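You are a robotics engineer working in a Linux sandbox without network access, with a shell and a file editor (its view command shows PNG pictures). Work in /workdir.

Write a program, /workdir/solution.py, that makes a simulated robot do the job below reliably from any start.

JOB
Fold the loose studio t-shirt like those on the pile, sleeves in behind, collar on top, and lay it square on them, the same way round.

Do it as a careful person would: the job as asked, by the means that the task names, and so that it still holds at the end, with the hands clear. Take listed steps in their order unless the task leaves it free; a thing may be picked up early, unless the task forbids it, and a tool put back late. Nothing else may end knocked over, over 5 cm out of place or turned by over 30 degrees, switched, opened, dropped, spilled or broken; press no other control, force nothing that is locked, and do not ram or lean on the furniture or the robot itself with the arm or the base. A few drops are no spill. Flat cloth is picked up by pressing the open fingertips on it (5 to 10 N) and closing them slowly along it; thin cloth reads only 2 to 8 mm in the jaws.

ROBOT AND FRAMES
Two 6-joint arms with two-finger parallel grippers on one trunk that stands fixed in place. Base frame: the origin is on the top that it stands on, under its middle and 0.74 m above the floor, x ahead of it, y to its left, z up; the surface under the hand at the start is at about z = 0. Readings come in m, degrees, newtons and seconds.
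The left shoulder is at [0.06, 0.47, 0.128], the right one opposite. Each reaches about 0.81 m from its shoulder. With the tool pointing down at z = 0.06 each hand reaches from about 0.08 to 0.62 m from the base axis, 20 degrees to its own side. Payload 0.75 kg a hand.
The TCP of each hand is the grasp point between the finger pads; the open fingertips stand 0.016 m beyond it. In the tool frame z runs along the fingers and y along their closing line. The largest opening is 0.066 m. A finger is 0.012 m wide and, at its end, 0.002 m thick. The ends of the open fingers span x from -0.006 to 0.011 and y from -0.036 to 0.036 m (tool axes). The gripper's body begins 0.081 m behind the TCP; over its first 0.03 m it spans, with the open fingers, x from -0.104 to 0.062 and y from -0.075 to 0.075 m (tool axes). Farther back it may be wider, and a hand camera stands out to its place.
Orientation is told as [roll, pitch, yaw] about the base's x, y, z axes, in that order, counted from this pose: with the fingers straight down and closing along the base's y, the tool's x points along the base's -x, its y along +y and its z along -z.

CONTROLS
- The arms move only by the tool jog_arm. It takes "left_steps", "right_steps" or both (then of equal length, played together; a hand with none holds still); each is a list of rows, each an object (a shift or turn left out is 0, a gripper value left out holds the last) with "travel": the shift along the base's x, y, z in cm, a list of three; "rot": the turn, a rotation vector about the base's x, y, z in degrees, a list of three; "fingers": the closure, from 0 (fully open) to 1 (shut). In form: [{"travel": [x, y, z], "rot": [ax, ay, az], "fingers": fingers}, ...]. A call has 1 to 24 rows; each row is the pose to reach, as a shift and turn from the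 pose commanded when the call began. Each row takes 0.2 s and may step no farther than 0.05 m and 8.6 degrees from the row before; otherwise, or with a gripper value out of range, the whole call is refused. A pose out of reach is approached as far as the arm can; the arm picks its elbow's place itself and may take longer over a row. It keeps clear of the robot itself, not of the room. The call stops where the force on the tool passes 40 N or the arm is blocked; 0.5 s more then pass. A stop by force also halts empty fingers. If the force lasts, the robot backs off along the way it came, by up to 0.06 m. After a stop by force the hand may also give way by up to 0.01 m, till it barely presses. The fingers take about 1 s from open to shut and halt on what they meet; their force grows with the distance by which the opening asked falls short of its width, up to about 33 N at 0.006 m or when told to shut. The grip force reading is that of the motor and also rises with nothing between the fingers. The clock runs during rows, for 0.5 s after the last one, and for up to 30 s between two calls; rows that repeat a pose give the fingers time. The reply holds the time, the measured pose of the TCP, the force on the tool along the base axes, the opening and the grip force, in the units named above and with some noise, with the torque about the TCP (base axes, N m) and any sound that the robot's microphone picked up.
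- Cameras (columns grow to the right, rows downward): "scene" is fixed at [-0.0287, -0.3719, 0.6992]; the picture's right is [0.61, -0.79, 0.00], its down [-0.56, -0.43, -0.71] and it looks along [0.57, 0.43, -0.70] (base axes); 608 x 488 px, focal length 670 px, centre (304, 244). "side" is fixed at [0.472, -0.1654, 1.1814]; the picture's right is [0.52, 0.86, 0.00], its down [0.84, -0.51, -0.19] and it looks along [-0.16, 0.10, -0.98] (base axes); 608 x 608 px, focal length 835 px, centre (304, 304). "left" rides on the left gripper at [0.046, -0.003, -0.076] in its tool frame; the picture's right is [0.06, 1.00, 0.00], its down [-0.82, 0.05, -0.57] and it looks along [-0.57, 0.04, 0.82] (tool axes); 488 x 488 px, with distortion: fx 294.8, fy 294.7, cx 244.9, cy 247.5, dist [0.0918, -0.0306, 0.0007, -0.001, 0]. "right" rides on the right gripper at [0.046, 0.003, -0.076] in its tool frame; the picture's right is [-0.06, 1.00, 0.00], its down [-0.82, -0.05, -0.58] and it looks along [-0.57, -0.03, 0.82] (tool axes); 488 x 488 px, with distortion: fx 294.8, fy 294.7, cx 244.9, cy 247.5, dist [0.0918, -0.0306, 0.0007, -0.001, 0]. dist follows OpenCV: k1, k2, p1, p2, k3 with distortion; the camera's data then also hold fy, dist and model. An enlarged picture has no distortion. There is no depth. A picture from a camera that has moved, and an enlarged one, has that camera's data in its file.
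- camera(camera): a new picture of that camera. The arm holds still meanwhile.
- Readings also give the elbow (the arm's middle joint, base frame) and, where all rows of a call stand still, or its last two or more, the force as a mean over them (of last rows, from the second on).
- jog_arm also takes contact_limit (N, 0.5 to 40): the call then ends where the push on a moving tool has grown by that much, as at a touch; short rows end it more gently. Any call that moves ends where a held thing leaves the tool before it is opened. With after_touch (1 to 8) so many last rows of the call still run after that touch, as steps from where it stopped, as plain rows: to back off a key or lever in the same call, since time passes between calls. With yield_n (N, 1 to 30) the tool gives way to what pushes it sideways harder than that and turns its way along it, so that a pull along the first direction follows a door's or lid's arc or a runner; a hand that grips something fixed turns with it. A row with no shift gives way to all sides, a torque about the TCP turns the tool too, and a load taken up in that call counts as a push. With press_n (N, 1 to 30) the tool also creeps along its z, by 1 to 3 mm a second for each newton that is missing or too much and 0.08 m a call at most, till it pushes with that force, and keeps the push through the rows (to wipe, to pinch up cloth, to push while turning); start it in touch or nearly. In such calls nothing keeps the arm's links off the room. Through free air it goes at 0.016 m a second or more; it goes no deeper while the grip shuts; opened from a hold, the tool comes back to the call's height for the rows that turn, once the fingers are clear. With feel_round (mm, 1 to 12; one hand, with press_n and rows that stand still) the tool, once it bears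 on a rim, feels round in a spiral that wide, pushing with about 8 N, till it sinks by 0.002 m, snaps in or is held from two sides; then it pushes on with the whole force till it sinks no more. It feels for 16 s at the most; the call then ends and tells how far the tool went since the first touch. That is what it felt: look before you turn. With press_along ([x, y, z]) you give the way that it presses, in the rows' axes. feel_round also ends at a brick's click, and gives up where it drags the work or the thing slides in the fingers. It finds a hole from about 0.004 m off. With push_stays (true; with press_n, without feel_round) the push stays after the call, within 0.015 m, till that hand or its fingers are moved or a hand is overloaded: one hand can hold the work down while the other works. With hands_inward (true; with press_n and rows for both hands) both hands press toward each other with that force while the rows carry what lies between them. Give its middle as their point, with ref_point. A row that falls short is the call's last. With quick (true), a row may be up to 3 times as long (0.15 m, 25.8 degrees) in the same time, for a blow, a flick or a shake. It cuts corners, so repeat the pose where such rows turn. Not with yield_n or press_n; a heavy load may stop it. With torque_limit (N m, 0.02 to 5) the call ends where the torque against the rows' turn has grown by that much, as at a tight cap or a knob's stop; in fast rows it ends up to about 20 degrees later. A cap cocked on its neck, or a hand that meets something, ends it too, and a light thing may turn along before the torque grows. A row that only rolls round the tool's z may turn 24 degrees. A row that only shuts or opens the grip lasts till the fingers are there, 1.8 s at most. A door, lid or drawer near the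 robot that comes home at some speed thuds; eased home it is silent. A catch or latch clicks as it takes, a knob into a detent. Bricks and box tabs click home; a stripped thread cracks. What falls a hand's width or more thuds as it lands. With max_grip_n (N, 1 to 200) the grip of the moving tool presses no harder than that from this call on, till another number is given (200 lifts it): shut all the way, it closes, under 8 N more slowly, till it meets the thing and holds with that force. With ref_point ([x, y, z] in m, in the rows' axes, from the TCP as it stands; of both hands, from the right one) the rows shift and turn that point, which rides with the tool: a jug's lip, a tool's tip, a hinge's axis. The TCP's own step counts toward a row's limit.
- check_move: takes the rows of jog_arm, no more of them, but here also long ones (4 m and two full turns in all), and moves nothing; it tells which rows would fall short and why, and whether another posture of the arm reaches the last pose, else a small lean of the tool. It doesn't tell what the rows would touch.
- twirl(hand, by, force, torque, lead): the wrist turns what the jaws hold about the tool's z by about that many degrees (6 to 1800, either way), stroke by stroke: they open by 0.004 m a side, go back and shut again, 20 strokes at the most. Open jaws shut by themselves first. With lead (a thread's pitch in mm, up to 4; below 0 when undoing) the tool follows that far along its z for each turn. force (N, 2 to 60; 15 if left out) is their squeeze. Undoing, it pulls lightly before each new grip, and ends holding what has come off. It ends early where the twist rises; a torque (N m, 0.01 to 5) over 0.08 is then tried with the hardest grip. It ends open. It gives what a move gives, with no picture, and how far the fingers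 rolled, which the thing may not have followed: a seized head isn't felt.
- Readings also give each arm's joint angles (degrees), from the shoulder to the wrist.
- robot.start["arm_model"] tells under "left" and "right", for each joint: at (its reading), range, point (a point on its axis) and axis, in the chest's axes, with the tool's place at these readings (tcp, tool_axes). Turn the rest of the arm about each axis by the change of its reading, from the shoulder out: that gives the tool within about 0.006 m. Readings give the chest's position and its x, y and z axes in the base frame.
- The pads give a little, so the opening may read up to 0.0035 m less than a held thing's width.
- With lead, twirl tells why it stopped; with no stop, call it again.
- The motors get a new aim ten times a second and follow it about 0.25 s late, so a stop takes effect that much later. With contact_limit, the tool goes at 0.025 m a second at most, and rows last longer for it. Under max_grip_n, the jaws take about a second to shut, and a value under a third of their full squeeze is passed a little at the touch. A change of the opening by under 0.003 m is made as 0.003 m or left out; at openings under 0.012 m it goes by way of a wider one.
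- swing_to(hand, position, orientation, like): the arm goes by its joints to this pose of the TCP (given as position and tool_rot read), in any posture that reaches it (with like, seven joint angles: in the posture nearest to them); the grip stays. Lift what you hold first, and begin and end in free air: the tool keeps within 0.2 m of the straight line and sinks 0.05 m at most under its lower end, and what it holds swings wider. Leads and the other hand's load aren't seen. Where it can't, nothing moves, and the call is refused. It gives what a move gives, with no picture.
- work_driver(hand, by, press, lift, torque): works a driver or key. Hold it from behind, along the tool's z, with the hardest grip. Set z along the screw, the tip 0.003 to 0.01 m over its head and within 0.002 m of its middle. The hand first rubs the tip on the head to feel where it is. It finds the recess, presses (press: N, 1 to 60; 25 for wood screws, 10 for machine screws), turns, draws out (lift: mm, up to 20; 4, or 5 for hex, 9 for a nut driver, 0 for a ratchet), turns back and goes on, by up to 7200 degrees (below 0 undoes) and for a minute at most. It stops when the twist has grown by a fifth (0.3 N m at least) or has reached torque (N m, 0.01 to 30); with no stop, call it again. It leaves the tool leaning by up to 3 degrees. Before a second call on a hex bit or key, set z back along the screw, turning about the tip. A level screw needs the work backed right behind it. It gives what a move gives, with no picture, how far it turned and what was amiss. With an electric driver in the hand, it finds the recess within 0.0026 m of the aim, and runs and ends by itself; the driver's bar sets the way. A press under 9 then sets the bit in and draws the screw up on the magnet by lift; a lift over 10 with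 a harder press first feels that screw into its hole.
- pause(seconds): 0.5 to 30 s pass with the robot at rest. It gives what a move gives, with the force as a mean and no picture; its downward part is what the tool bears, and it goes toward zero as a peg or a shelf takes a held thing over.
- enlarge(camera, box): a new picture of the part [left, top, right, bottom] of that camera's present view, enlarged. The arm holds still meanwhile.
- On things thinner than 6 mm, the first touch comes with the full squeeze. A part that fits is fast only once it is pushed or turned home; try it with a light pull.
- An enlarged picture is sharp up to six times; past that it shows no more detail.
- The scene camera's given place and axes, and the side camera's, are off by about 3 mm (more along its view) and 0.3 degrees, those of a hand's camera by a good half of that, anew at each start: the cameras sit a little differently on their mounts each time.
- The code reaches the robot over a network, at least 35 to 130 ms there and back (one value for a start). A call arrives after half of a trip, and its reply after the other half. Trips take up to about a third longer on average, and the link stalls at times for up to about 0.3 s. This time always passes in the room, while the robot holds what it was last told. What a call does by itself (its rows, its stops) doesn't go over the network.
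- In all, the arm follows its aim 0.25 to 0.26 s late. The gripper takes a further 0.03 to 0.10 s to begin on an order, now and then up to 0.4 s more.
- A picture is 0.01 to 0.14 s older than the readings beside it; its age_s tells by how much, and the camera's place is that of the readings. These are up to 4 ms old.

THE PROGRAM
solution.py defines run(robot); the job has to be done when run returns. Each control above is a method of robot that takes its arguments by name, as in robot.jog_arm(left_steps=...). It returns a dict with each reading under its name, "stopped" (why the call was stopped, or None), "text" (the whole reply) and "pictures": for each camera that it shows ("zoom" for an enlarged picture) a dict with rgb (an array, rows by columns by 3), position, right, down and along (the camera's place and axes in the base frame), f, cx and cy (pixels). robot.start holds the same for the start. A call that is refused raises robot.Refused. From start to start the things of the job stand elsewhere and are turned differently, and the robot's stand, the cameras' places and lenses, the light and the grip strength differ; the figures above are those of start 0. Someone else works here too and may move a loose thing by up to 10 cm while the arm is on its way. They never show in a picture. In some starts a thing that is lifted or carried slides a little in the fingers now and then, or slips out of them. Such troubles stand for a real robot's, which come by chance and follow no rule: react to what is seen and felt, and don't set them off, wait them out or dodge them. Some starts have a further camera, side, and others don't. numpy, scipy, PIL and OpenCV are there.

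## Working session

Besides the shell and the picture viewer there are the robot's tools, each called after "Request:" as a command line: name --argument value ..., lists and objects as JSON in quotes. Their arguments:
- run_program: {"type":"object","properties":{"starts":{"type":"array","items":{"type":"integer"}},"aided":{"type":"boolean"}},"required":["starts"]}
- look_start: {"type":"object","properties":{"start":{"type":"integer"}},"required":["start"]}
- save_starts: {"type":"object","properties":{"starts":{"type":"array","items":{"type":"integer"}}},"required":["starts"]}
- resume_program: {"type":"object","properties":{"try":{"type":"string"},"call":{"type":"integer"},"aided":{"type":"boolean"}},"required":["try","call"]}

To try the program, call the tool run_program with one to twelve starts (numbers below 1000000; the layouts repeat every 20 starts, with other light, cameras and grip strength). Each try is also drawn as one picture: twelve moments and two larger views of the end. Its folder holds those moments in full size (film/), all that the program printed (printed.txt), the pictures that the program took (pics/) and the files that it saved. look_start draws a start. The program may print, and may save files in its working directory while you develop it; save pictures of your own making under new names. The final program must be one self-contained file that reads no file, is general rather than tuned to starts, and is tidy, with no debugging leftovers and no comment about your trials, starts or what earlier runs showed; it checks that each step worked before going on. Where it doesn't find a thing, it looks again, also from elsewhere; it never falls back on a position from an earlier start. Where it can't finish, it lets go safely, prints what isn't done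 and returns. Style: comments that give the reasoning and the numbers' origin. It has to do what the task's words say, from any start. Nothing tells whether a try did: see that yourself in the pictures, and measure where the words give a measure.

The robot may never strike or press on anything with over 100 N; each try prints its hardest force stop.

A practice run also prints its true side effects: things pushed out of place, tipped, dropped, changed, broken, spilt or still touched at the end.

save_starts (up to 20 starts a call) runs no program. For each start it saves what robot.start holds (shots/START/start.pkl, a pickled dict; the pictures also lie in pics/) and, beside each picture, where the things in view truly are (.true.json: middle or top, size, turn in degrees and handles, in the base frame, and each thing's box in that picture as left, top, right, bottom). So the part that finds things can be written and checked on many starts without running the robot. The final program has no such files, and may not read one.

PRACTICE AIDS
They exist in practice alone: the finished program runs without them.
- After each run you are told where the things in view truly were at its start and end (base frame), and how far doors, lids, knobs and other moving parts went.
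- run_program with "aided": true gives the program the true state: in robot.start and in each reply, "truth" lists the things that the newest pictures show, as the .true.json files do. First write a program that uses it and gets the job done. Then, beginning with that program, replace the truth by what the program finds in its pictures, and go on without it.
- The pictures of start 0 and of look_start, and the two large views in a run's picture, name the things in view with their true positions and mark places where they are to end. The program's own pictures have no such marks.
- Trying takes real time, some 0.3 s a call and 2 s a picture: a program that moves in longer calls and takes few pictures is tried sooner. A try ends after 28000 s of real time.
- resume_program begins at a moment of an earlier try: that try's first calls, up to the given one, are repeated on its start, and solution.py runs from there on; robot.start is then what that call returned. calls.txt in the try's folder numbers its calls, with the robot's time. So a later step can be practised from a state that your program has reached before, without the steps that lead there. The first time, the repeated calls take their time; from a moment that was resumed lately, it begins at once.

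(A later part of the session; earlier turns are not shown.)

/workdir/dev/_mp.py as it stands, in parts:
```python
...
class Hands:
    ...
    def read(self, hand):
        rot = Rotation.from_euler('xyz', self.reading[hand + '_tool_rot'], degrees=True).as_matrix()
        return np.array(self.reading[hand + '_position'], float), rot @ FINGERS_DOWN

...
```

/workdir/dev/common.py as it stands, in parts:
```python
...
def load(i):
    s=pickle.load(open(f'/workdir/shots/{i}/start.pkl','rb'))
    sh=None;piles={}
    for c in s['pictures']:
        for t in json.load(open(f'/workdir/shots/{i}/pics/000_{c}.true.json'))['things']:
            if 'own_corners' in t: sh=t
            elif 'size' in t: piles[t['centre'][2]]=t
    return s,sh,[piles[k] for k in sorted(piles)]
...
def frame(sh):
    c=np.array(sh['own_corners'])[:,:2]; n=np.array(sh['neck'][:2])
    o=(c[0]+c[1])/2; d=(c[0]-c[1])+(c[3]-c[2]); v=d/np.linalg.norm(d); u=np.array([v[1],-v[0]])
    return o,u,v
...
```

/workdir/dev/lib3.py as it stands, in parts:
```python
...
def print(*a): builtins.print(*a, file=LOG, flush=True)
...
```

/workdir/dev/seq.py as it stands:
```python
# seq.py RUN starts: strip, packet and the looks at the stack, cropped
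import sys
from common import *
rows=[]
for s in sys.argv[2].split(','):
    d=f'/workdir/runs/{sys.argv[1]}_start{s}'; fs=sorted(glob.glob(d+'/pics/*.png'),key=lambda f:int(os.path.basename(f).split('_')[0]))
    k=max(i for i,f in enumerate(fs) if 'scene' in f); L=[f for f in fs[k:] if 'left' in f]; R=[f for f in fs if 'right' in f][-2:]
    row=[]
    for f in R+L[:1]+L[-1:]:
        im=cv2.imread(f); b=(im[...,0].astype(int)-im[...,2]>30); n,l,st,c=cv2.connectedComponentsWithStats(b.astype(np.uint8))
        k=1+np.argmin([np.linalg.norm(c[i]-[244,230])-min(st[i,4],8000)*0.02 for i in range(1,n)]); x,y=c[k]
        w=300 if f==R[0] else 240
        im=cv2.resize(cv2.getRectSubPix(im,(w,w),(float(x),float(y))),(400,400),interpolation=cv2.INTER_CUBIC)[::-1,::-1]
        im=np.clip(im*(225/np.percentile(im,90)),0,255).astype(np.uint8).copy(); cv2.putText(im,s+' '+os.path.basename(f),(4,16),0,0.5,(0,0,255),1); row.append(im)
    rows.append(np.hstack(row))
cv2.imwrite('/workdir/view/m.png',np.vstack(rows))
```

```bash
cd /workdir/dev; cat > un.txt <<'E'
7000 -111 0.231 0.238 0.31 0.233 0.299 0.164 0.256 0.295 0.234 0.19
7022 -111 0.308 0.332 0.41 0.341 0.378 0.255 0.34 0.354 0.318 0.29
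7043 -102 0.255 0.233 0.343 0.238 0.337 0.181 0.275 0.281 0.273 0.181
7065 -86 0.248 0.261 0.345 0.314 0.355 0.232 0.246 0.328 0.283 0.217
7086 -81 0.148 0.265 0.242 0.31 0.247 0.25 0.146 0.33 0.176 0.23
7107 -92 0.419 0.24 0.513 0.253 0.515 0.199 0.431 0.292 0.433 0.181
7128 -95 0.274 0.321 0.372 0.326 0.365 0.281 0.299 0.341 0.282 0.269
7150 -55 0.24 0.257 0.277 0.365 0.323 0.307 0.204 0.301 0.283 0.221
7171 -65 0.325 0.23 0.389 0.305 0.433 0.23 0.292 0.278 0.361 0.198
7193 -113 0.223 0.243 0.325 0.234 0.3 0.167 0.23 0.295 0.215 0.186
7215 -117 0.355 0.353 0.462 0.34 0.426 0.268 0.383 0.363 0.371 0.32
7237 -94 0.307 0.305 0.4 0.345 0.401 0.241 0.315 0.342 0.322 0.25
148201 -107 0.249 0.219 0.351 0.252 0.335 0.169 0.259 0.291 0.256 0.19
259304 -71 0.167 0.164 0.223 0.276 0.271 0.167 0.17 0.195 0.195 0.124
360409 -85 0.37 0.262 0.47 0.318 0.477 0.237 0.362 0.317 0.39 0.208
471512 -59 0.264 0.213 0.304 0.327 0.365 0.235 0.239 0.262 0.299 0.184
582614 -86 0.196 0.229 0.289 0.293 0.298 0.225 0.194 0.296 0.235 0.192
693716 -68 0.325 0.286 0.375 0.383 0.422 0.282 0.312 0.33 0.356 0.255
704818 -95 0.277 0.238 0.375 0.26 0.38 0.191 0.268 0.296 0.284 0.187
815919 -84 0.299 0.262 0.381 0.345 0.398 0.212 0.278 0.334 0.327 0.232
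926017 -94 0.307 0.305 0.408 0.353 0.409 0.268 0.303 0.365 0.332 0.262
137113 -113 0.223 0.242 0.331 0.245 0.302 0.174 0.228 0.309 0.221 0.213
248220 -111 0.231 0.238 0.326 0.229 0.314 0.174 0.258 0.304 0.245 0.191
359306 -81 0.148 0.265 0.252 0.318 0.258 0.231 0.164 0.322 0.178 0.234
E
cat > un.py <<'E'
import numpy as np,sys
E={l.split()[0]:np.array(l.split()[1:],float).reshape(2,2) for l in open('ends.txt') if l.strip()}
R=[]
for l in open(sys.argv[1] if len(sys.argv)>1 else 'un.txt'):
    a=l.split(); v=np.array(a[1:],float); h=v[0]+90; c=v[1:3]; M=np.array([[np.cos(np.radians(h)),np.sin(np.radians(h))],[-np.sin(np.radians(h)),np.cos(np.radians(h))]])
    P=1000*(np.vstack([v[3:].reshape(4,2),E[a[0]]])-c)@M.T
    R.append([int(a[0]),h,*1000*c,*P[:2,0],*P[:4,1],*P[4],*P[5],P[:2,1].mean()-P[5,1],P[0,1]-P[1,1]])
R=np.array(R); R=R[R[:,1].argsort()]
print('  start   head     px     py    hLx    hRx    hLy    hRy    cRy    cLy   midx   midy  neckx  necky  shear  open')
for r in R: print(*['%6.0f'%x for x in r])
print(*['%6.0f'%x for x in R.mean(0)]); print(*['%6.0f'%x for x in R.std(0)])
for k in range(4,R.shape[1]): print(k, np.round([np.corrcoef(R[:,j],R[:,k])[0,1] for j in (1,2,3)],2))
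E
python3 un.py
```

```text
  start   head     px     py    hLx    hRx    hLy    hRy    cRy    cLy   midx   midy  neckx  necky  shear  open
  7215    -27    355    353    101    102     37    -44     22    -22     -8     -1     79     -0     -3     80
  7193    -23    223    243     97    101     32    -40     51    -56    -12    -12     71      6    -10     71
137113    -23    223    242     98     99     45    -32     64    -27    -14      7     71     12     -5     77
  7000    -21    231    238     76     90     24    -45     62    -44    -17      1     76    -14      3     68
248220    -21    231    238     92    100     26    -30     71    -39     -6      5     84     -5      3     56
  7022    -21    308    332     92     93     45    -47     32    -36    -10      3     81     -3      2     92
148201    -17    249    219     88     97     61    -23     72    -26    -14     11     71     20     -0     84
  7043    -12    255    233     85     91     23    -34     51    -47     -8     -1     84    -11      5     57
  7128     -5    274    321     97     94     14    -32     22    -51    -10     -4     81     -3     -6     45
704818     -5    277    238     96    107     30    -38     57    -50    -13     -4     65     -1     -2     68
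926017     -4    307    305     97    104     55    -30     60    -41     -7      4     81      2     11     85
  7237     -4    307    305     90     98     46    -57     37    -54     -9     -6     79    -28     22    104
  7107     -2    419    240     93     97     16    -38     52    -58    -10      1     76     -2     -8     54
  7065      4    248    261    100    105     46    -36     67    -46     -3      5     88     -9     14     82
582614      4    196    229     97    101     57    -11     67    -40     -5      7     85    -12     35     68
360409      5    370    262    105    104     47    -34     55    -56     -8      1     76    -12     18     81
815919      6    299    262     90     93     74    -60     74    -33    -15      2     74     -4     11    134
  7086      9    148    265    100     95     30    -30     65    -39     -6      9     88     -3      2     60
359306      9    148    265    111    103     36    -51     54    -35      3      6     90    -18     11     87
259304     19    167    164     89     99     88    -31     28    -47    -12      2     74    -14     42    119
693716     22    325    286     83     88     71    -40     46    -40    -14      2     76    -24     40    111
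  7171     25    325    230     90     98     41    -46     57    -44    -13      3     75      2     -5     87
471512     31    264    213     93     98     77    -33     55    -43    -10      4     74    -11     33    110
  7150     35    240    257     92     97     67     -7     57    -54    -10      5     78     -9     40     74
241357     -1    266    258     94     98     45    -36     53    -43    -10      2     78     -6     10     81
295391     18     66     41      7      5     20     12     15     10      4      5      6     10     16     21
4 [ 0.01 -0.12  0.26]
5 [-0.04 -0.05 -0.06]
6 [ 0.56 -0.11 -0.28]
7 [ 0.2  -0.29 -0.32]
8 [ 0.07 -0.23 -0.46]
9 [-0.32 -0.19  0.19]
10 [ 0.07 -0.28  0.22]
11 [ 0.21 -0.32 -0.23]
12 [ 0.05 -0.31  0.3 ]
13 [-0.42  0.03 -0.08]
14 [ 0.69 -0.2  -0.24]
15 [ 0.4   0.06 -0.08]
```

```bash
cd /workdir/dev; for f in ../runs/076_start*/log.txt ../runs/075_start60*/log.txt; do echo -n "$(basename $(dirname $f)) "; grep 'in true pile frame' $f | tail -1 | sed 's/.*in true pile frame: //; s/ own.*neck/ neck/'; done; cat v8.py | head -40; cat ../shots/0/pics/000_side.true.json | head -c 2500
```

```text
076_start6041 top 80 box [-94  67][-99 -75][ 92 -85][61 79] neck [ 74 -12]
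076_start6043 top 73 box [-86  80][-92 -75][ 94 -82][83 68] neck [79 -9]
076_start6044 top 70 box [72 79][-85  85][-93 -76][ 90 -91] neck [77 -1]
076_start6045 top 75 box [71 75][-89  80][-99 -67][ 89 -92] neck [75 -7]
076_start6046 top 77 box [84 84][-76 102][-96 -69][ 89 -89] neck [92 -3]
076_start6048 top 74 box [-79  82][-99 -76][  76 -107][94 51] neck [71  4]
076_start6049 top 71 box [ 81 101][-84  85][-92 -73][ 84 -82] neck [ 81 -14]
076_start6051 top 82 box [88 63][-84  81][-102  -73][ 78 -93] neck [76 -8]
076_start6052 top 73 box [92 70][-82  74][-86 -80][ 89 -98] neck [80  3]
076_start6054 top 73 box [92 72][-78  82][-88 -76][ 99 -85] neck [78  6]
076_start6056 top 72 box [83 84][-82  81][-95 -75][ 89 -80] neck [79 -8]
076_start6057 top 72 box [-82  78][-94 -67][  87 -102][99 68] neck [84 -6]
075_start6020 top 74 box [-85  80][-89 -73][ 90 -91][99 58] neck [76  8]
075_start6022 top 72 box [-88  78][-80 -87][ 94 -91][81 75] neck [81 -5]
075_start6027 top 75 box [86 98][-80  92][-91 -78][ 98 -79] neck [84  1]
075_start6030 top 71 box [83 71][-84  82][-106  -78][  72 -106] neck [ 71 -12]
075_start6033 top 71 box [-96  83][-103  -94][  83 -114][41 89] neck [54  4]
075_start6035 top 74 box [-87  78][-97 -99][  92 -100][93 68] neck [ 75 -10]


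def vary(k):
    v = k // 100 % 2
    if v:
        HALF_UP[2:] = [(0.22, 0.17, 0.01), (0.18, 0.215, 0.022)]
        HALF_DOWN[:] = [(0.145, 0.18, 0.022), (0.11, 0.15, -0.003, 4), (0.04, 0.11, -0.003, 9), (-0.045, 0.042, 0, 12)]
        HALF.update(back=-0.10, step=0.04, out=0.007)
    log('K', k, v)
{"time_s": 0.0, "things": [{"name": "blue studio t-shirt", "centre": [0.431, -0.164, 0.002], "corners": [[0.462, 0.086, 0.003], [0.192, -0.079, 0.002], [0.279, -0.367, 0.002], [0.595, -0.355, 0.003]], "top_z": 0.009, "own_corners": [[0.192, -0.079, 0.002], [0.279, -0.367, 0.002], [0.595, -0.355, 0.003], [0.462, 0.086, 0.003]], "lies_open": 1.0, "neck": [0.604, -0.112, 0.002], "box": [144, 266, 447, 608]}, {"name": "folded blue t-shirt", "centre": [0.231, 0.238, 0.03], "size": [0.18, 0.199, 0.02], "yaw": -111.0, "tilt": 0, "foot_top_z": [0.02, 0.041], "box": [387, 111, 519, 234]}, {"name": "folded blue t-shirt", "centre": [0.231, 0.229, 0.01], "size": [0.18, 0.199, 0.02], "yaw": -114.0, "tilt": 0, "foot_top_z": [-0.002, 0.022], "box": [385, 133, 511, 244]}]}
```

```bash
cd /workdir/dev; for f in ../runs/076_start*/log.txt; do echo -n "$(basename $(dirname $f)) "; grep -o 'top [0-9]*' $f | tr '\n' ' '; echo; done; sed -n 1,200p ../runs/076_start6051/log.txt | cut -c1-220
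```

```text
076_start6041 top 8 top 24 top 37 top 88 top 80 
076_start6043 top 9 top 24 top 38 top 91 top 73 
076_start6044 top 9 top 22 top 35 top 86 top 70 
076_start6045 top 9 top 25 top 37 top 91 top 75 
076_start6046 top 9 top 27 top 46 top 87 top 77 
076_start6048 top 9 top 22 top 38 top 88 top 74 
076_start6049 top 9 top 17 top 26 top 36 top 78 top 71 
076_start6051 top 8 top 17 top 23 top 36 top 89 top 82 
076_start6052 top 9 top 16 top 23 top 35 top 89 top 73 
076_start6054 top 9 top 22 top 33 top 88 top 73 
076_start6056 top 9 top 22 top 36 top 88 top 72 
076_start6057 top 9 top 26 top 36 top 84 top 72 
t=2.5 left [254  85 334] err=[-2  2 -2] w=0.0661 q=[ 63.   9.  56.   1. 102.  -0.] right [ 300 -330  220] err=[-1  0  0] w=0.0661 q=[ 30. -12. 102.   1.  95. -10.]
t=4.9 left [320 240 220] err=[-2 -1  0] w=0.0661 q=[41. -2. 90.  2. 92. -4.] right [ 304 -257  367] err=[ 3  2 -3] w=0.0661 q=[ 41.  -6.  68.   1. 108.  -0.]
agree 1.00 [('left', 1.0)]
agree 1.00 [('right', 1.0)]
agree 1.00 [('left', 1.0), ('right', 1.0), ('scene', 1.0), ('side', 1.0), ('left', 0.97)]
shirt (426 -148) 4.1 L 398 W 475 top 8 box [102 228][-204  149][-205 -152][ 101 -232] own [-204  149][-205 -152][ 101 -232][102 228] neck [181  -2] [ 1.   0.1 -1.4 -3.2  0.1  0.6] [-1.5 -0.5 -0.5  2.7  0.1  0. ]
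t=9.4 left [290 250 320] err=[1 0 0] w=0.0661 q=[ 33.  -3.  75.  18. 112.  83.] right [ 300 -330  220] err=[-1 -2  3] w=0.0661 q=[ 31. -12. 102.  -2.  96. -10.]
t=10.7 left [336 242 320] err=[ 0 -2 -1] w=0.0661 q=[ 30.   4.  66.  19. 112.  84.] right [ 300 -330  220] err=[ 2  0 -2] w=0.0661 q=[ 31. -12. 103.  -2.  94. -10.]
agree 1.00 [('left', 1.0)]
pile (327 232) 25.0 L 187 W 173 err [3 1] -0.0
grip [238 -85   2] 0 20
grip [225 -47   2] 0 0
grip [508  43   2] 0 24
grip [243 -40   2] 0 0
t=13.3 left [508  43 182] err=[0 1 1] w=0.0661 q=[ 49.  36.  50. -18.  70.  59.] right [243 -40 182] err=[-1  1  2] w=0.0661 q=[69. 22. 66. -3. 93. 63.]
t=14.5 left [508  43  77] err=[ 0 -2  2] w=0.036 q=[ 49.  46.  50. -17.  70.  58.] right [243 -40  77] err=[-1  1  2] w=0.036 q=[69. 25. 82. -3. 74. 63.]
agree 1.00 [('scene', 1.0), ('side', 1.0)]
t=15.6 left [508  43  42] err=[ 2 -1  1] w=0.036 q=[ 49.  49.  50. -17.  68.  58.] right [243 -40  42] err=[ 1 -1  0] w=0.036 q=[68. 27. 86. -3. 68. 63.]
t=16.7 left [508  43  14] err=[0 2 0] w=0.036 q=[ 49.  49.  55. -18.  63.  60.] right [243 -40  14] err=[ 1  1 -1] w=0.036 q=[68. 30. 88. -3. 63. 63.]
pinch 0.0029 0.0035
   tips [ 3  0 10] [2 1 4]
t=23.6 left [511  44  42] err=[-3  1 -4] w=0.0029 q=[ 49.  50.  49. -17.  70.  58.] right [246 -39  42] err=[-1  0 -4] w=0.0035 q=[68. 29. 83. -3. 71. 63.]
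t=25.1 left [501  72   8] err=[ 2 -2  4] w=0.0029 q=[ 48.  43.  67. -19.  56.  61.] right [235 -11   8] err=[ 0 -2  5] w=0.0035 q=[71. 34. 81. -3. 66. 65.]
t=27.6 left [501  72 122] err=[-2  1 -9] w=0.0397 q=[ 48.  40.  52. -16.  76.  54.] right [235 -11 122] err=[-1 -1 -2] w=0.0406 q=[71. 30. 66. -3. 88. 65.]
t=29.8 right [ 300 -330  220] err=[-4  0  4] w=0.0406 q=[ 32. -12. 102.  -2.  96. -10.]
t=32.3 left [254  85 334] err=[1 2 0] w=0.0658 q=[ 61.  10.  55.   5. 103.  -0.] right [ 300 -330  220] err=[ 2 -1 -2] w=0.0661 q=[ 31. -12. 103.  -2.  94. -10.]
t=34.5 left [320 240 220] err=[-3 -2  4] w=0.0658 q=[40. -2. 91.  5. 93. -4.] right [ 303 -219  367] err=[ 2  1 -2] w=0.0661 q=[ 47.  -0.  62.  -2. 110.  -1.]
agree 1.00 [('left', 1.0)]
agree 1.00 [('right', 1.0)]
agree 0.99 [('left', 1.0), ('right', 1.0), ('scene', 0.98), ('side', 1.0), ('left', 0.99)]
shirt (413 -105) 2.7 L 395 W 466 top 17 box [ 98 225][-201  137][-204 -149][ 102 -229] own [-201  137][-204 -149][ 102 -229][106 216] neck [179   1] [ 1.   0.1 -1.4 -3.2  0.1  0.6] [-1.5 -0.5 -0.5  2.7  0.1  0. ]
grip [226 -38   2] 0 0
grip [564 -18   2] 20 32
t=37.5 left [226 -38 182] err=[ 2  3 -4] w=0.0658 q=[71. 32. 50.  3. 92. 74.] right [563 -58 182] err=[1 0 3] w=0.0661 q=[ 44.  40.  44. -14.  64.  21.]
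t=38.7 left [226 -38  77] err=[1 0 4] w=0.0418 q=[71. 38. 59.  3. 83. 74.] right [561 -18  77] err=[-1  2  0] w=0.042 q=[ 48.  50.  46. -17.  56.  28.]
agree 0.96 [('scene', 1.0), ('side', 0.93)]
t=39.8 left [226 -38  42] err=[ 0 -2  1] w=0.0418 q=[71. 40. 63.  3. 77. 74.] right [561 -18  42] err=[0 1 3] w=0.042 q=[ 47.  52.  47. -17.  53.  28.]
t=40.8 left [226 -38  14] err=[-1  1 -1] w=0.0418 q=[71. 41. 67.  3. 72. 74.] right [561 -18  14] err=[ 0 -2  0] w=0.042 q=[ 47.  53.  51. -18.  48.  30.]
pinch 0.0041 0.0038
   tips [-1 -1  5] [ 4  0 11]
t=52.3 left [226 -39  42] err=[-1  1 -2] w=0.0041 q=[71. 41. 61.  3. 80. 74.] right [565 -18  42] err=[-3 -1 -3] w=0.0038 q=[ 47.  53.  45. -17.  56.  27.]
t=55.1 left [149  20 361] err=[ 1  2 -6] w=0.0041 q=[76. 12. 50.  7. 99. 78.] right [489  20 364] err=[ -2  -3 -11] w=0.0038 q=[ 57.  25.  50. -30.  50.  46.]
t=58.5 left [ 149 -109  221] err=[ 1  1 -1] w=0.0041 q=[79. 31. 49.  6. 78. 80.] right [ 489 -109  233] err=[-2  1  1] w=0.0038 q=[ 47.  21.  64. -16.  68.  26.]
t=60.1 left [ 149 -223  130] err=[ 0 -2  5] w=0.0041 q=[81. 46. 45.  6. 49. 81.] right [ 489 -214  154] err=[-1  1  1] w=0.0038 q=[ 36.   9.  96. -12.  47.  18.]
t=62.8 left [149 -32  27] err=[ 0 -1 -2] w=0.0041 q=[78. 26. 94.  7. 46. 76.] right [489 -34  48] err=[ 1  0 -1] w=0.0038 q=[ 52.  38.  72. -24.  45.  42.]
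t=63.8 left [149  -1  17] err=[0 1 1] w=0.0041 q=[ 77.  21. 103.   8.  40.  74.] right [489  -8  20] err=[1 1 1] w=0.0038 q=[ 54.  44.  66. -25.  46.  44.]
t=65.8 left [149  14  48] err=[-1  2  2] w=0.0302 q=[ 76.  15. 105.   8.  44.  74.] right [489  15  51] err=[2 0 0] w=0.0296 q=[ 55.  47.  56. -24.  54.  42.]
t=67.0 left [149  26 113] err=[0 3 2] w=0.0302 q=[ 76.   8. 101.   7.  55.  75.] right [489  20 116] err=[ 2  0 17] w=0.0296 q=[ 56.  47.  39. -21.  69.  36.]
t=69.6 left [254  85 334] err=[-2 -1 -5] w=0.0661 q=[62.  8. 59.  5. 99. -1.] right [ 300 -330  220] err=[ -2  -2 -13] w=0.0658 q=[ 31. -12. 106.  -2.  92. -10.]
t=71.6 left [320 240 220] err=[-1  0  4] w=0.0661 q=[40. -2. 91.  5. 93. -5.] right [ 250 -197  349] err=[ 0 -1 -6] w=0.0658 q=[ 56.  -7.  74.  -2. 104.  -0.]
agree 0.97 [('right', 0.97)]
S 386 153
    (331 -63) -2.9 L 386 W 153 top 23 box [-194   83][-203  -77][180 -69][169  79] own [-198   28][-202  -13][83 72][108 -57] neck [177  -3]
t=74.2 left [340 127 160] err=[1 1 0] w=0.0661 q=[ 36.   4. 104.  37.  59. -71.] right [ 321 -252  160] err=[-1  2  2] w=0.0658 q=[ 23. -12. 120.  31.  64. -78.]
t=75.8 left [346 -42  81] err=[1 1 0] w=0.0661 q=[ 52.  32.  78.  33.  50. -56.] right [343 -97  81] err=[ 0 -2 -1] w=0.0658 q=[ 43.  12. 109.  35.  42. -70.]
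agree 0.93 [('scene', 0.86), ('side', 0.97)]
t=76.9 left [346 -42  46] err=[ 2 -2  2] w=0.0661 q=[ 52.  34.  80.  35.  46. -59.] right [343 -97  46] err=[1 2 2] w=0.0658 q=[ 44.  15. 111.  40.  37. -76.]
t=77.8 left [346 -42  18] err=[0 0 0] w=0.0658 q=[ 52.  36.  83.  39.  41. -64.] right [343 -97  18] err=[-1  1  0] w=0.0658 q=[ 44.  19. 114.  46.  33. -84.]
pinch 0.0087 0.007
   tips [ 1 -3 10] [1 2 8]
t=91.2 left [347 -45  46] err=[ 0  4 -7] w=0.0084 q=[ 52.  35.  80.  35.  47. -58.] right [344 -95  46] err=[ 0 -2 -5] w=0.0067 q=[ 43.  17. 110.  38.  39. -74.]
t=94.7 left [513  55 215] err=[ 0 -1 -4] w=0.0084 q=[ 35.  37.  43.  24.  76. -35.] right [533   0 215] err=[ 0  0 -4] w=0.0067 q=[ 34.  43.  43.  43.  64. -96.]
t=97.7 left [277 -47  42] err=[-1  2  2] w=0.0084 q=[ 70.  25.  98. -18.  25.  12.] right [ 296 -102   42] err=[-5  2  7] w=0.0067 q=[  47.   11.  118.   44.   38. -102.]
t=99.7 left [227 -65  47] err=[-1  3  1] w=0.0302 q=[ 77.  25.  96. -23.  30.  22.] right [ 247 -120   47] err=[-2  1  8] w=0.0296 q=[  51.    3.  128.   45.   34. -102.]
t=100.6 left [221 -50  87] err=[0 2 0] w=0.0302 q=[ 77.  20.  96. -20.  36.  19.] right [ 252 -135   87] err=[-3 -1  6] w=0.0296 q=[ 48.  -3. 127.  39.  42. -96.]
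t=102.0 left [184  53 152] err=[0 3 3] w=0.0302 q=[ 80.  -4. 115. -20.  42.  19.] right [ 290 -238  152] err=[-4  0  7] w=0.0296 q=[ 27. -12. 121.  31.  69. -98.]
t=105.2 left [286  46 277] err=[-2  1 -1] w=0.0661 q=[61. 20. 52.  4. 99. -1.] right [ 300 -330  220] err=[ 0  0 -2] w=0.0655 q=[ 31. -12. 103.  -2.  94. -10.]
t=107.3 left [320 240 220] err=[-1  0  1] w=0.0661 q=[40. -2. 92.  5. 93. -5.] right [ 290 -129  286] err=[ 2 -1  1] w=0.0655 q=[ 57.  10.  65.  -2. 102.  -0.]
agree 1.00 [('right', 1.0)]
P 191 160
    (340 -49) 19.4 L 191 W 160 top 36 box [80 79][-91  76][-100  -77][ 87 -71] own [92 48][ 89 -15][-16  69][  4 -60] neck [ 70 -12]
t=110.7 left [337 243 320] err=[ 0  0 -3] w=0.0661 q=[ 30.   4.  67.  18. 111.  84.] right [ 300 -330  220] err=[-3  0  1] w=0.0655 q=[ 32. -12. 102.  -2.  96. -10.]
agree 0.98 [('left', 0.98)]
pile (326 231) 24.8 L 187 W 173 err [2 1] -0.2
t=112.9 left [338   0 186] err=[4 1 3] w=0.0661 q=[58. 34. 45.  4. 92. 78.]
t=114.1 left [338   0  81] err=[-2  0  4] w=0.0661 q=[58. 36. 62.  4. 77. 78.]
agree 0.92 [('scene', 0.91), ('side', 0.92)]
agree 0.97 [('scene', 0.97), ('side', 0.0)]
t=115.4 left [338   0  46] err=[-1 -1 -2] w=0.0661 q=[58. 38. 66.  4. 71. 78.]
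t=116.2 left [338   0  18] err=[ 0 -1  2] w=0.0661 q=[58. 40. 68.  4. 67. 77.]
pinch 0.009
   tips [ 2 -3  6]
t=123.9 left [340  -3  46] err=[-2  3 -4] w=0.0087 q=[58. 40. 63.  4. 75. 78.]
t=126.5 left [333 267  60] err=[ 1 -3 -1] w=0.0087 q=[ 34.   1. 121.   6.  54.  57.]
t=128.5 left [328 286  70] err=[ 1 -1  1] w=0.0505 q=[ 32.  -2. 122.   7.  57.  55.]
t=129.5 left [328 286 120] err=[ 0  0 -1] w=0.0505 q=[ 32.  -6. 116.   6.  67.  56.]
t=131.7 left [181 184 333] err=[1 1 0] w=0.0661 q=[ 76.  -6.  76. -13. 111.  88.] right [ 300 -330  220] err=[ 2  1 -1] w=0.0655 q=[ 31. -12. 103.  -2.  94. -10.]
seen [-90  93  85 -83]
    pile err [2 1] -0.2 truly moved [0 0] 0 in true pile frame: top 89 box [80 73][-75  81][-101  -72][ 75 -94] own [97 42][ 90 -36][ 0 56][ 14 -52] neck [76 -8]
grip [326 231  41] 0 0
t=133.8 left [346 284 141] err=[-2 -1  1] w=0.0499 q=[ 32.  -3. 108.   3.  74.  57.]
t=144.3 left [380 212 101] err=[0 0 2] w=0.0499 q=[38. 13. 95.  3. 74. 63.]
t=146.3 left [181 184 333] err=[ 4  3 -3] w=0.0661 q=[ 76.  -7.  78. -13. 110.  88.] right [ 300 -330  220] err=[-1 -1 -1] w=0.0655 q=[ 31. -12. 103.  -2.  95. -10.]
seen [-90  97  84 -84]
    pile err [2 1] -0.2 truly moved [0 0] 0 in true pile frame: top 82 box [88 63][-84  81][-102  -73][ 78 -93] own [97 42][ 90 -36][ 0 60][ 13 -52] neck [76 -8]
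```

View /workdir/runs/079_start815919/film.png

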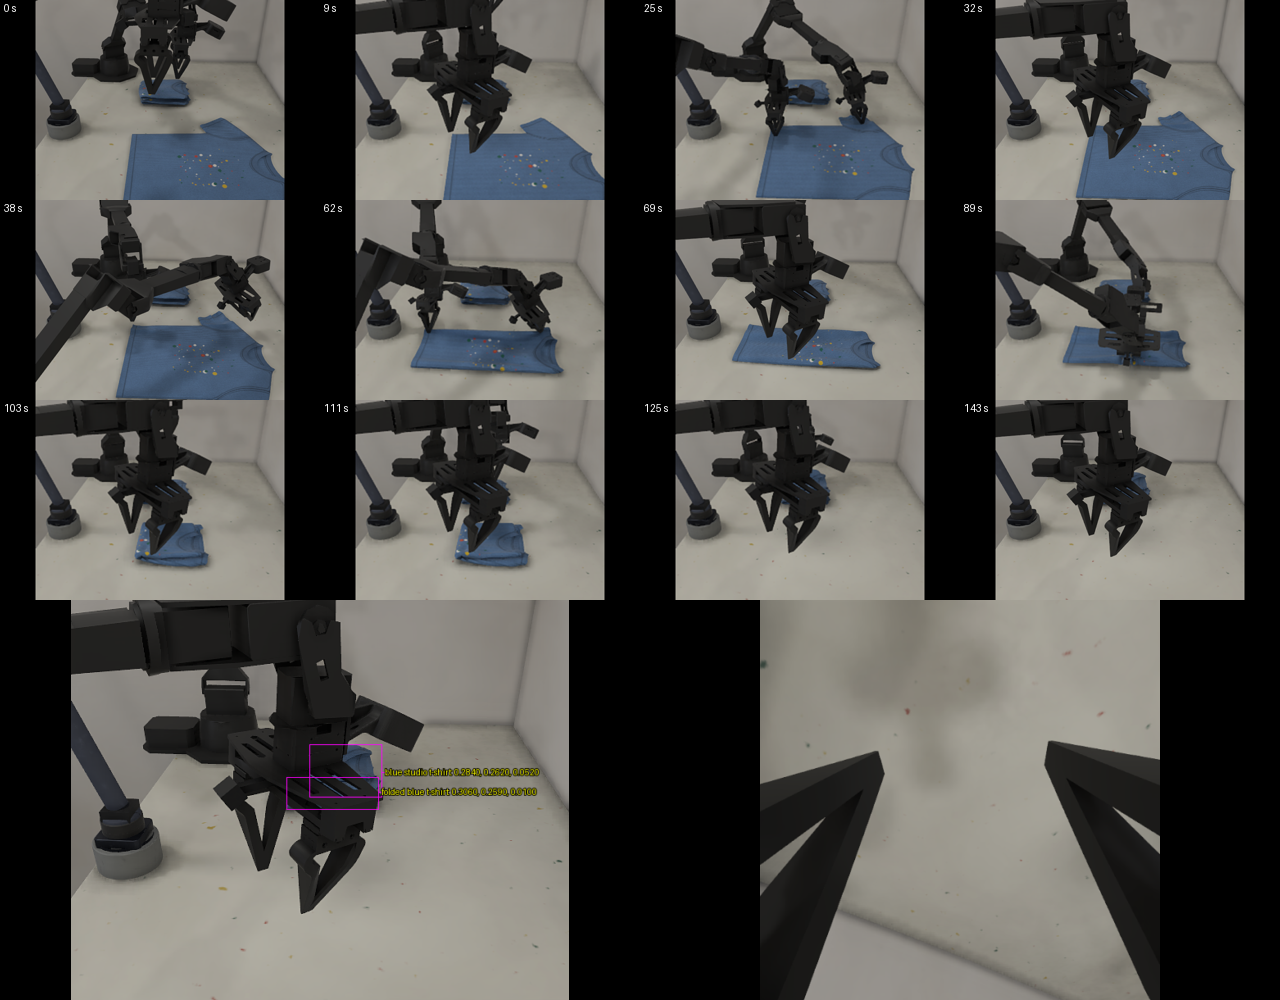

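```bash
cd /workdir/dev; OMP_NUM_THREADS=1 python3 seq.py 079 815919,259304,693716,148201
```

```text
(no output)
```

View /workdir/view/m.png

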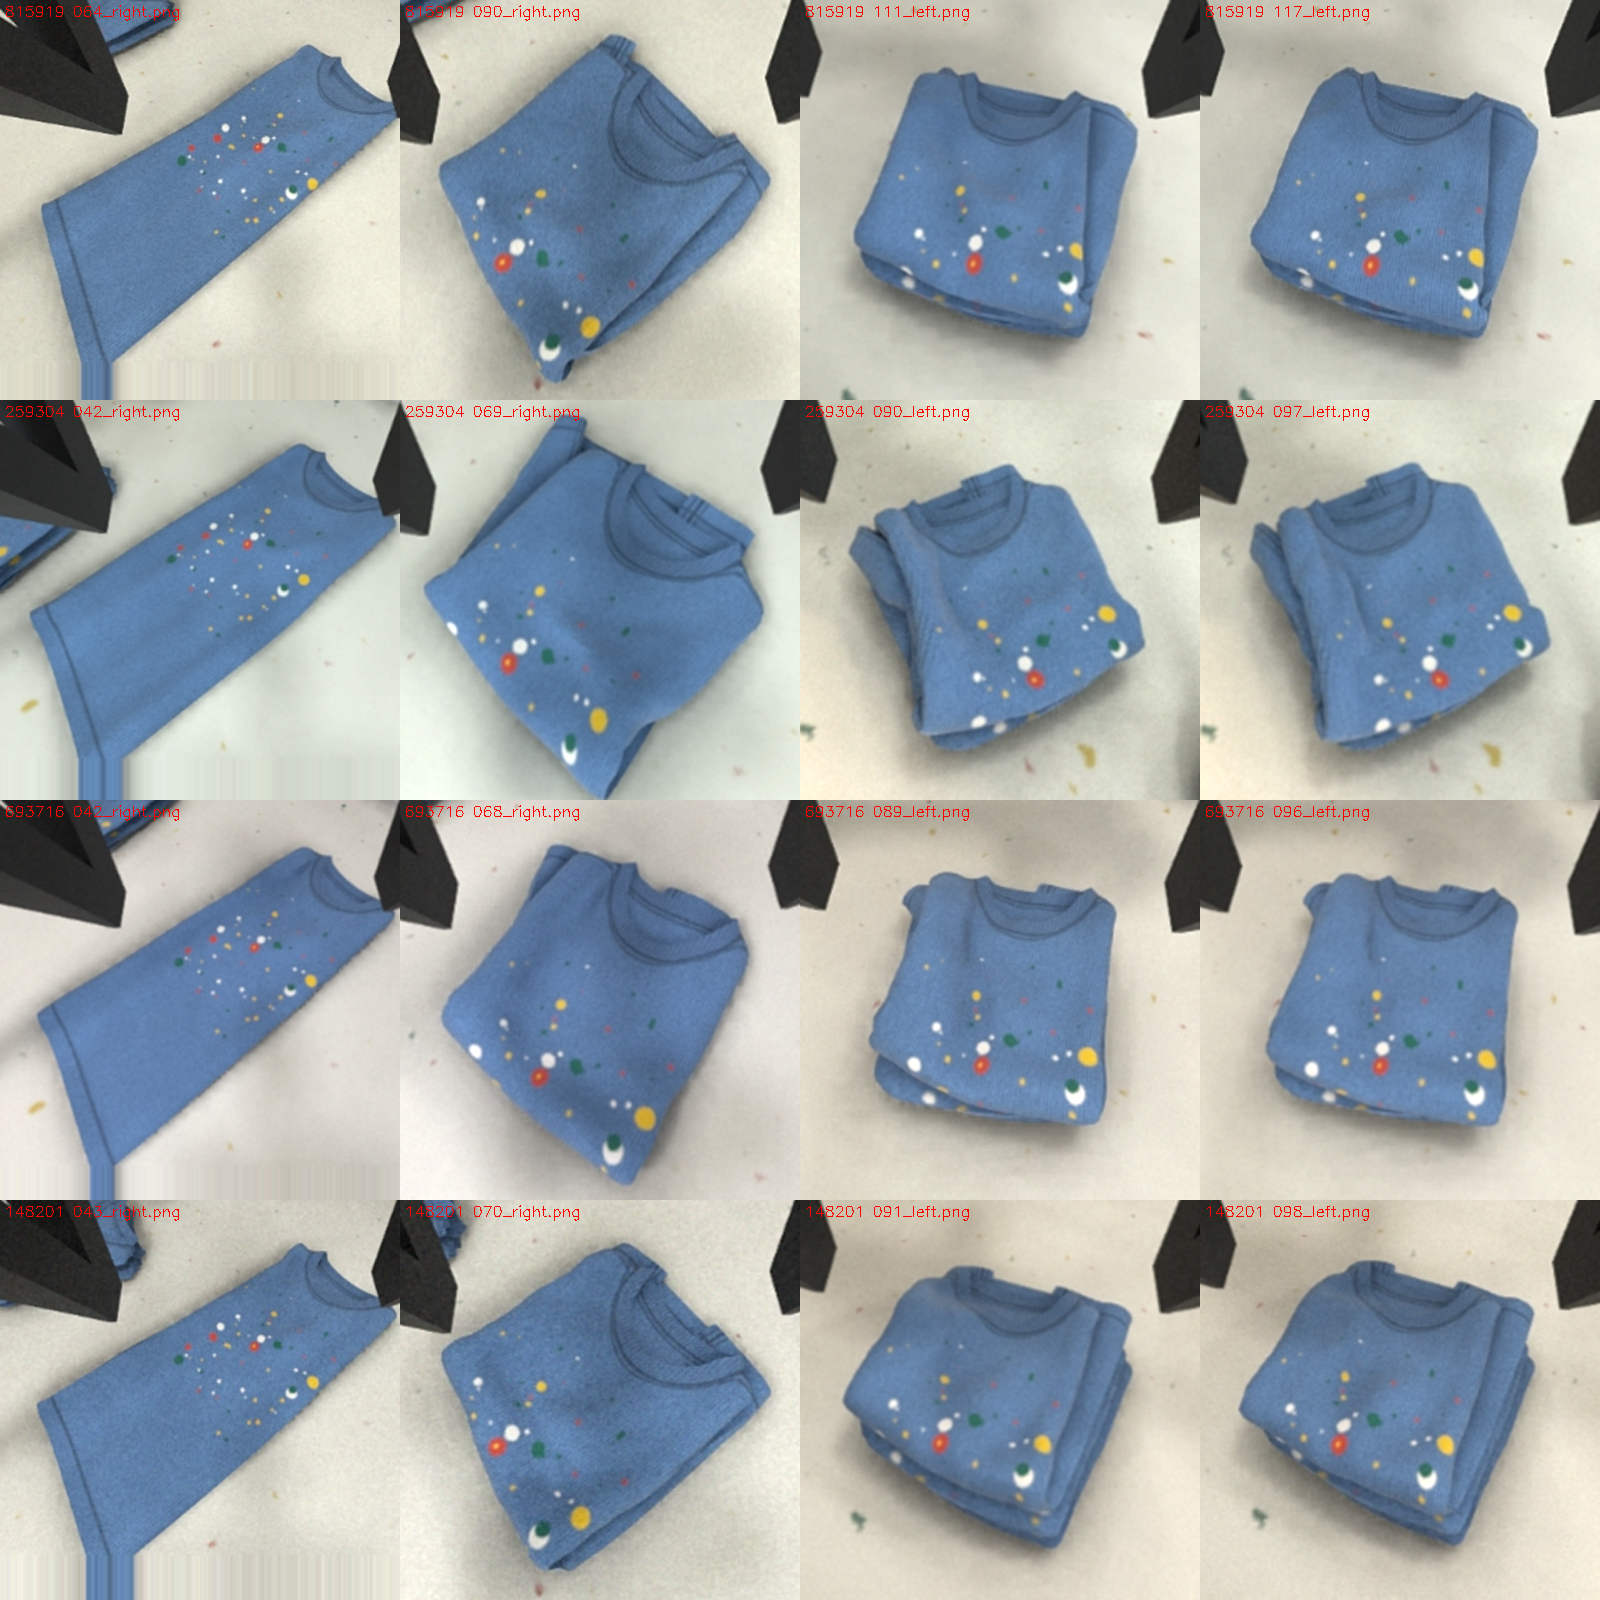

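```bash
cd /workdir/dev; cat > hd.py <<'E'
import re,sys,glob,numpy as np
ints=lambda s:np.array(re.findall(r'-?\d+',s),int)
ALL=[]
for run in range(50,78):
  A=[]
  for f in sorted(glob.glob(f'/workdir/runs/{run:03d}_start*/log.txt')):
    L=open(f).read().split('\n'); F=[l for l in L if 'in true pile frame' in l]
    try:
        iP=[i for i,l in enumerate(L) if l.startswith('P ')][0]; iS=[i for i,l in enumerate(L) if l.startswith('S ')][-1]
        m=lambda l:ints(l.split('own')[1]).reshape(5,2); s,p=m(L[iS+1]),m(L[iP+1]); e=m(F[-1])
        ph=float([l for l in L if l.startswith('pile')][0].split(')')[1].split()[0])
    except Exception: continue
    A.append([np.clip(ph,0,20),min(ph,0),p[0,1]-p[4,1],p[1,1]-p[4,1],e[0,1]-e[4,1],e[1,1]-e[4,1],e[4,1],p[4,1]])
  if len(A)>=8:
    A=np.array(A,float); ALL.append(A-A.mean(0)); print(run,len(A),A.mean(0).round())
A=np.vstack(ALL); X=A[:,:2]
for k,n in enumerate(['P hL','P hR','E hL','E hR','E neck','P neck']):
    y=np.clip(A[:,2+k],-40,40); b=np.linalg.lstsq(X,y,rcond=None)[0]; r=y-X@b; se=np.sqrt(np.diag(np.linalg.inv(X.T@X))*r.var())
    print(n,b.round(2),se.round(2),'sd',r.std().round(1),len(y))
E
python3 hd.py
```

```text
58 12 [  3. -14.  48. -32.  48. -38.   2.  -2.]
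67 12 [  3. -16.  34. -35.  23. -53.   3.   0.]
75 12 [  3. -16.  80. -27.  49. -41.  -6. -12.]
76 12 [  8.  -3.  52. -20.  41. -32.  -5. -10.]
77 12 [  3.  -9.  71. -28.  37. -42.  -7. -11.]
P hL [ 0.65 -0.63] [0.44 0.34] sd 20.1 60
P hR [ 0.52 -0.08] [0.33 0.26] sd 15.3 60
E hL [0.02 0.41] [0.36 0.28] sd 16.5 60
E hR [ 0.51 -0.46] [0.3  0.24] sd 14.0 60
E neck [-0.18  0.39] [0.2  0.16] sd 9.4 60
P neck [-0.39  0.17] [0.16 0.13] sd 7.5 60
```

```bash
cd /workdir/dev; cat fake2.py; ls; python3 - <<'E'
import sys; sys.path.insert(0,'/workdir/dev')
from common import *
for i in range(20):
    s,sh,p=load(i); o,u,v=frame(sh); c=o+0.1995*u
    print(i,np.round(c,3),round(np.degrees(np.arctan2(u[1],u[0]))),p[-1]['centre'][:2],p[-1]['yaw']+90,list(s['pictures']),s['left_position'],s['right_position'],np.round(s['pictures']['scene']['position'],2),np.round(s['pictures']['side']['position'],2))
E
```

```text
# smoke test with an ideal kinematic robot and perception replaced by expected places
import sys, numpy as np, os, importlib.util
sys.path.insert(0,'/workdir/dev'); from common import load, frame
os.makedirs('/tmp/fk',exist_ok=True); os.chdir('/tmp/fk')
spec=importlib.util.spec_from_file_location('sol','/workdir/solution.py'); S=importlib.util.module_from_spec(spec); spec.loader.exec_module(S)
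from scipy.spatial.transform import Rotation
S.say=S.log
class Fake:
    class Refused(Exception): pass
    def __init__(s,i):
        st,s.sh,s.pl=load(i); s.i=i; s.start=st; s.r=dict(st); s.r['text']=''; s.r['stopped']=None
        b=S.Hands(s); s.arm=b.arm; s.cmd=dict(b.sent); s.q={h:b.angles(h) for h in S.HANDS}; s.warn={}
        for h in S.HANDS: s.r[h+'_grip_width']=0.006
    def note(s,k,*a):
        if k not in s.warn: s.warn[k]=1; print('  ',s.i,*k,*a)
    def jog_arm(s,left_steps=None,right_steps=None,**kw):
        s.r=dict(s.r); n=len(left_steps or right_steps); t=int(s.r['clock']//10*10); assert n<=24
        base=dict(s.cmd)
        for k in range(n):
            for h,rows in (('left',left_steps),('right',right_steps)):
                if not rows: continue
                w=rows[k]; p0,r0=base[h]; lp,lr=s.cmd[h]
                p=p0+np.array(w['travel'])/100; r=S.turn(w['rot'])@r0
                assert np.linalg.norm(p-lp)<=0.05 and np.linalg.norm(S.turn_between(lr,r))<=8.6
                q0=s.q[h]; s.q[h]=q=s.arm[h].follow(s.q[h],p,r)
                if abs(q-q0).max()>26 or abs(q[5])>165 or abs(q[3])>165 or abs(q[4])<10 or abs(q[4])>123 or q[1]<-19: s.note(('joint',h,t),p.round(3),q.round())
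                if np.linalg.norm(s.arm[h].chain(s.q[h])[0]-p)>0.003: s.note(('far',h,t),p)
                el=s.arm[h].chain(q)[2][2]
                if abs(el[1])>0.53: s.note(('elbow',h,t),el.round(3))
                s.cmd[h]=(p,r); s.r[h+'_position']=p; s.r[h+'_tool_rot']=Rotation.from_matrix(r@S.FINGERS_DOWN).as_euler('xyz',degrees=True)
                a=np.array(s.r[h+'_joint angles'],float); a[s.arm[h].joints]=s.q[h]; s.r[h+'_joint angles']=a
            pts={}
            for h in S.HANDS:
                p,r=s.cmd[h]; P=s.arm[h].chain(s.q[h])[2]
                pts[h]=np.array([p+r@[x,y,z] for x in (-0.05,0.062) for y in (-0.075,0,0.075) for z in (-0.081,-0.13)]+[p+r@[0,y,0.016] for y in (-0.035,0.035)]+[P[2]+(P[4]-P[2])*k for k in (0.3,0.6,0.8,1)])
            d=np.linalg.norm(pts['left'][:,None]-pts['right'][None],axis=2).min()
            if d<0.04: s.note(('close',t),round(d,3),s.cmd['left'][0].round(3),s.cmd['right'][0].round(3))
            for h in S.HANDS:
                if np.hypot(*pts[h][:,:2].T).min()<0.058: s.note(('trunk',h,t),s.cmd[h][0].round(3))
        s.r['clock']+=0.2*n+0.5
        return s.r
def bn(g,j,sh):
    global shirt
    rec=[]; lg=j.let_go; j.let_go=lambda gap,*w:(rec.append(w[0]['right'][0]-j.taken['right'][0]),lg(gap,*w)); r=g(j,sh); del j.let_go
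    if r: d=rec[0][:2]; d=d*(1+0.01/np.linalg.norm(d)); shirt=S.Piece(S.FLAT,sh.values+[*d,0,0,0]); print('   drawn',d.round(3),round(sh.heading))
    return r
for i in sys.argv[1:]:
    f=Fake(int(i)%20); o,u,v=frame(f.sh); t=f.pl[-1]
    shirt=S.Piece(S.FLAT,[*(o+0.1995*u),S.heading_of(u),*S.FLAT.size]); pile=S.Piece(S.PILE,[*t['centre'][:2],(t['yaw']+180)%180-90,*S.PILE.size])
    E=S.Eyes; E.look=lambda e,*c:[]; E.aim=lambda *a:0; E.outline=lambda e,v,p,*a,**k:np.array([[u,w] for u in np.linspace(-0.09,0.09,20) for w in (-0.085,0.085)])+([0,0.025*(-1)**(int(i)//20)] if p.shape is S.STACK else 0); E.agreement=lambda *a,**k:1; E.fit=lambda e,v,p,*a,**k:p
    E.printed=lambda e,v,p:-0.06*S.axes(p.heading+25)[0]
    def search(e,shape,views,hs,others=()):
        if shape is S.FLAT: return shirt
        if shape is S.PILE: return pile
        return S.Piece(shape,[*(S.STRIP_PLACE if shape is S.STRIP else S.PACKET_PLACE+[0.02,0,0])[:2],np.mean(hs),*shape.size])
    E.search=search
    S.vary=(lambda v:(lambda k:v(int(i))))(getattr(S,"vary0",None) or S.__dict__.setdefault("vary0",S.vary)) if hasattr(S,"vary") else None
    S.Job.bring_nearer=(lambda g:(lambda j,sh:bn(g,j,sh)))(S.__dict__.setdefault('bn0',S.Job.bring_nearer))
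    S.run(f); print(i,round(f.r['clock']))
_mp.py
a1.py
ab.py
cf.py
cmp.py
common.py
dbg.py
dbg1.py
e1.py
e10.py
e11.py
e12.py
e13.py
e14.py
e2.py
e3.py
e4.py
e5.py
e6.py
e7.py
e8.py
e9.py
ends.txt
es.py
fake.py
fake2.py
fe.py
final_030.py
final_059.py
final_078.py
fit.py
fit2.py
fs.py
gl.py
grid.py
h0.py
h1.py
h2.py
h3.py
hc.py
hd.py
hf.py
hf2.py
hm.py
hr.py
hs.py
j1.py
j10.py
j11.py
j1_022.py
j1_024.py
j1_025.py
j1_026.py
j1_028.py
j1_030.py
j2.py
j3.py
j4.py
j5.py
j6.py
j7.py
j8.py
j9.py
jp.py
le.py
lib0.py
lib1.py
lib2.py
lib3.py
lib4.py
lib5.py
m0.py
m1.py
m1_025.py
m1_028.py
m2.py
m3.py
mk.sh
mont.py
off.py
ov.py
p0.py
p1.py
p1_025.py
p1_028.py
p2.py
pe.py
pf.py
pf2.py
pics.py
pk.py
pk2.py
pn.py
pv.py
rg.py
rr.py
rs.py
rt.py
seq.py
sf.py
sh.py
sh2.py
sk.py
sk2.py
sk3.py
sq.py
st.py
t1.py
t2.py
t3.py
t4.py
t5.py
t6.py
t7.py
t8.py
tk.py
top.py
tops.py
tr.py
tr59.txt
tw.py
un.py
un.txt
uv.py
v1.py
v8.py
x0.py
x1.py
x2.py
x3.py
x5.py
x6.py
x7.py
0 [ 0.426 -0.165] 17 [0.231, 0.238] -21.0 ['scene', 'right', 'left', 'side'] [0.3517, 0.0448, 0.2049] [0.3611, -0.2765, 0.2082] [-0.03 -0.37  0.7 ] [ 0.47 -0.17  1.18]
1 [ 0.422 -0.1  ] 4 [0.249, 0.219] -17.0 ['scene', 'right', 'left', 'side'] [0.3423, 0.0919, 0.2073] [0.2877, -0.2072, 0.314] [ 0.33 -0.89  0.75] [ 0.47 -0.05  0.82]
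2 [ 0.296 -0.11 ] -4 [0.308, 0.332] -21.0 ['scene', 'right', 'left', 'side'] [0.3502, 0.0525, 0.2057] [0.306, -0.1787, 0.2603] [-0.04  0.44  0.51] [ 0.02 -0.11  0.8 ]
3 [ 0.425 -0.099] 4 [0.255, 0.233] -12.0 ['scene', 'right', 'left', 'side'] [0.3311, 0.1264, 0.2531] [0.3227, -0.1456, 0.2072] [ 0.27 -0.47  0.68] [0.32 0.1  0.85]
4 [ 0.373 -0.144] 4 [0.168, 0.162] 20.0 ['scene', 'right', 'left', 'side'] [0.3502, 0.0548, 0.2058] [0.3145, -0.2759, 0.2844] [-0.14 -0.41  0.62] [ 0.02 -0.07  1.16]
5 [ 0.414 -0.084] 6 [0.248, 0.261] 4.0 ['scene', 'right', 'left', 'side'] [0.3331, 0.12, 0.2074] [0.354, -0.2229, 0.2374] [ 0.48 -0.5   0.64] [0.07 0.05 0.82]
6 [ 0.315 -0.099] 3 [0.148, 0.265] 9.0 ['scene', 'right', 'left', 'side'] [0.3363, 0.1115, 0.2395] [0.3549, -0.2205, 0.2083] [-0.07  0.41  0.52] [ 0.14 -0.25  0.8 ]
7 [ 0.406 -0.195] 7 [0.419, 0.239] -2.0 ['scene', 'right', 'left', 'side'] [0.2897, 0.0095, 0.2054] [0.3498, -0.3064, 0.2934] [-0.16 -0.34  0.61] [ 0.53 -0.18  0.8 ]
8 [ 0.364 -0.096] 7 [0.274, 0.321] -5.0 ['scene', 'right', 'left', 'side'] [0.3302, 0.1288, 0.2065] [0.3037, -0.1817, 0.277] [-0.05 -0.31  0.67] [0.53 0.03 0.8 ]
9 [ 0.42 -0.15] 11 [0.37, 0.262] 5.0 ['scene', 'right', 'left', 'side'] [0.3451, 0.0805, 0.2065] [0.3457, -0.2776, 0.2698] [-0.21 -0.37  0.51] [ 0.   -0.18  1.15]
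10 [ 0.414 -0.147] 9 [0.24, 0.257] 35.0 ['scene', 'right', 'left', 'side'] [0.3476, 0.0665, 0.2062] [0.3471, -0.2338, 0.2572] [-0.04 -0.28  0.72] [0.52 0.01 0.8 ]
11 [ 0.422 -0.15 ] 4 [0.325, 0.23] 25.0 ['scene', 'right', 'left', 'side'] [0.3521, 0.0424, 0.2054] [0.3461, -0.297, 0.2973] [-0.2  -0.41  0.5 ] [0.17 0.02 0.81]
12 [ 0.364 -0.195] 6 [0.264, 0.213] 31.0 ['scene', 'right', 'left', 'side'] [0.2898, 0.0137, 0.2052] [0.2846, -0.3072, 0.3276] [0.57 0.32 0.55] [ 0.07 -0.03  0.81]
13 [ 0.392 -0.153] 2 [0.223, 0.242] -23.0 ['scene', 'right', 'left', 'side'] [0.3455, 0.0772, 0.2059] [0.3695, -0.3203, 0.2349] [ 0.46 -0.67  0.52] [ 0.08 -0.01  0.8 ]
14 [ 0.386 -0.082] 5 [0.196, 0.229] 4.0 ['scene', 'right', 'left', 'side'] [0.3483, 0.0641, 0.2054] [0.3188, -0.1539, 0.2077] [-0.07 -0.47  0.58] [0.12 0.05 0.83]
15 [ 0.343 -0.095] 0 [0.355, 0.353] -27.0 ['scene', 'right', 'left', 'side'] [0.3453, 0.0793, 0.206] [0.3523, -0.2254, 0.2083] [-0.12 -0.39  0.63] [-0.11  0.06  1.12]
16 [ 0.344 -0.132] 5 [0.325, 0.286] 22.0 ['scene', 'right', 'left', 'side'] [0.3521, 0.0407, 0.2056] [0.3363, -0.3001, 0.2974] [-0.14 -0.37  0.67] [0.29 0.07 0.82]
17 [ 0.417 -0.09 ] 7 [0.307, 0.305] -4.0 ['scene', 'right', 'left', 'side'] [0.3365, 0.111, 0.2059] [0.4289, -0.2826, 0.2069] [0.06 0.24 0.73] [ 0.47 -0.21  0.83]
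18 [ 0.452 -0.147] 4 [0.277, 0.237] -5.0 ['scene', 'right', 'left', 'side'] [0.2833, 0.0629, 0.2668] [0.3453, -0.2362, 0.256] [ 0.01 -0.42  0.68] [0.4  0.09 1.19]
19 [ 0.427 -0.141] 5 [0.299, 0.262] 6.0 ['scene', 'right', 'left', 'side'] [0.3497, 0.058, 0.2054] [0.3013, -0.1864, 0.2471] [ 0.52 -0.61  0.51] [0.13 0.09 0.81]
```

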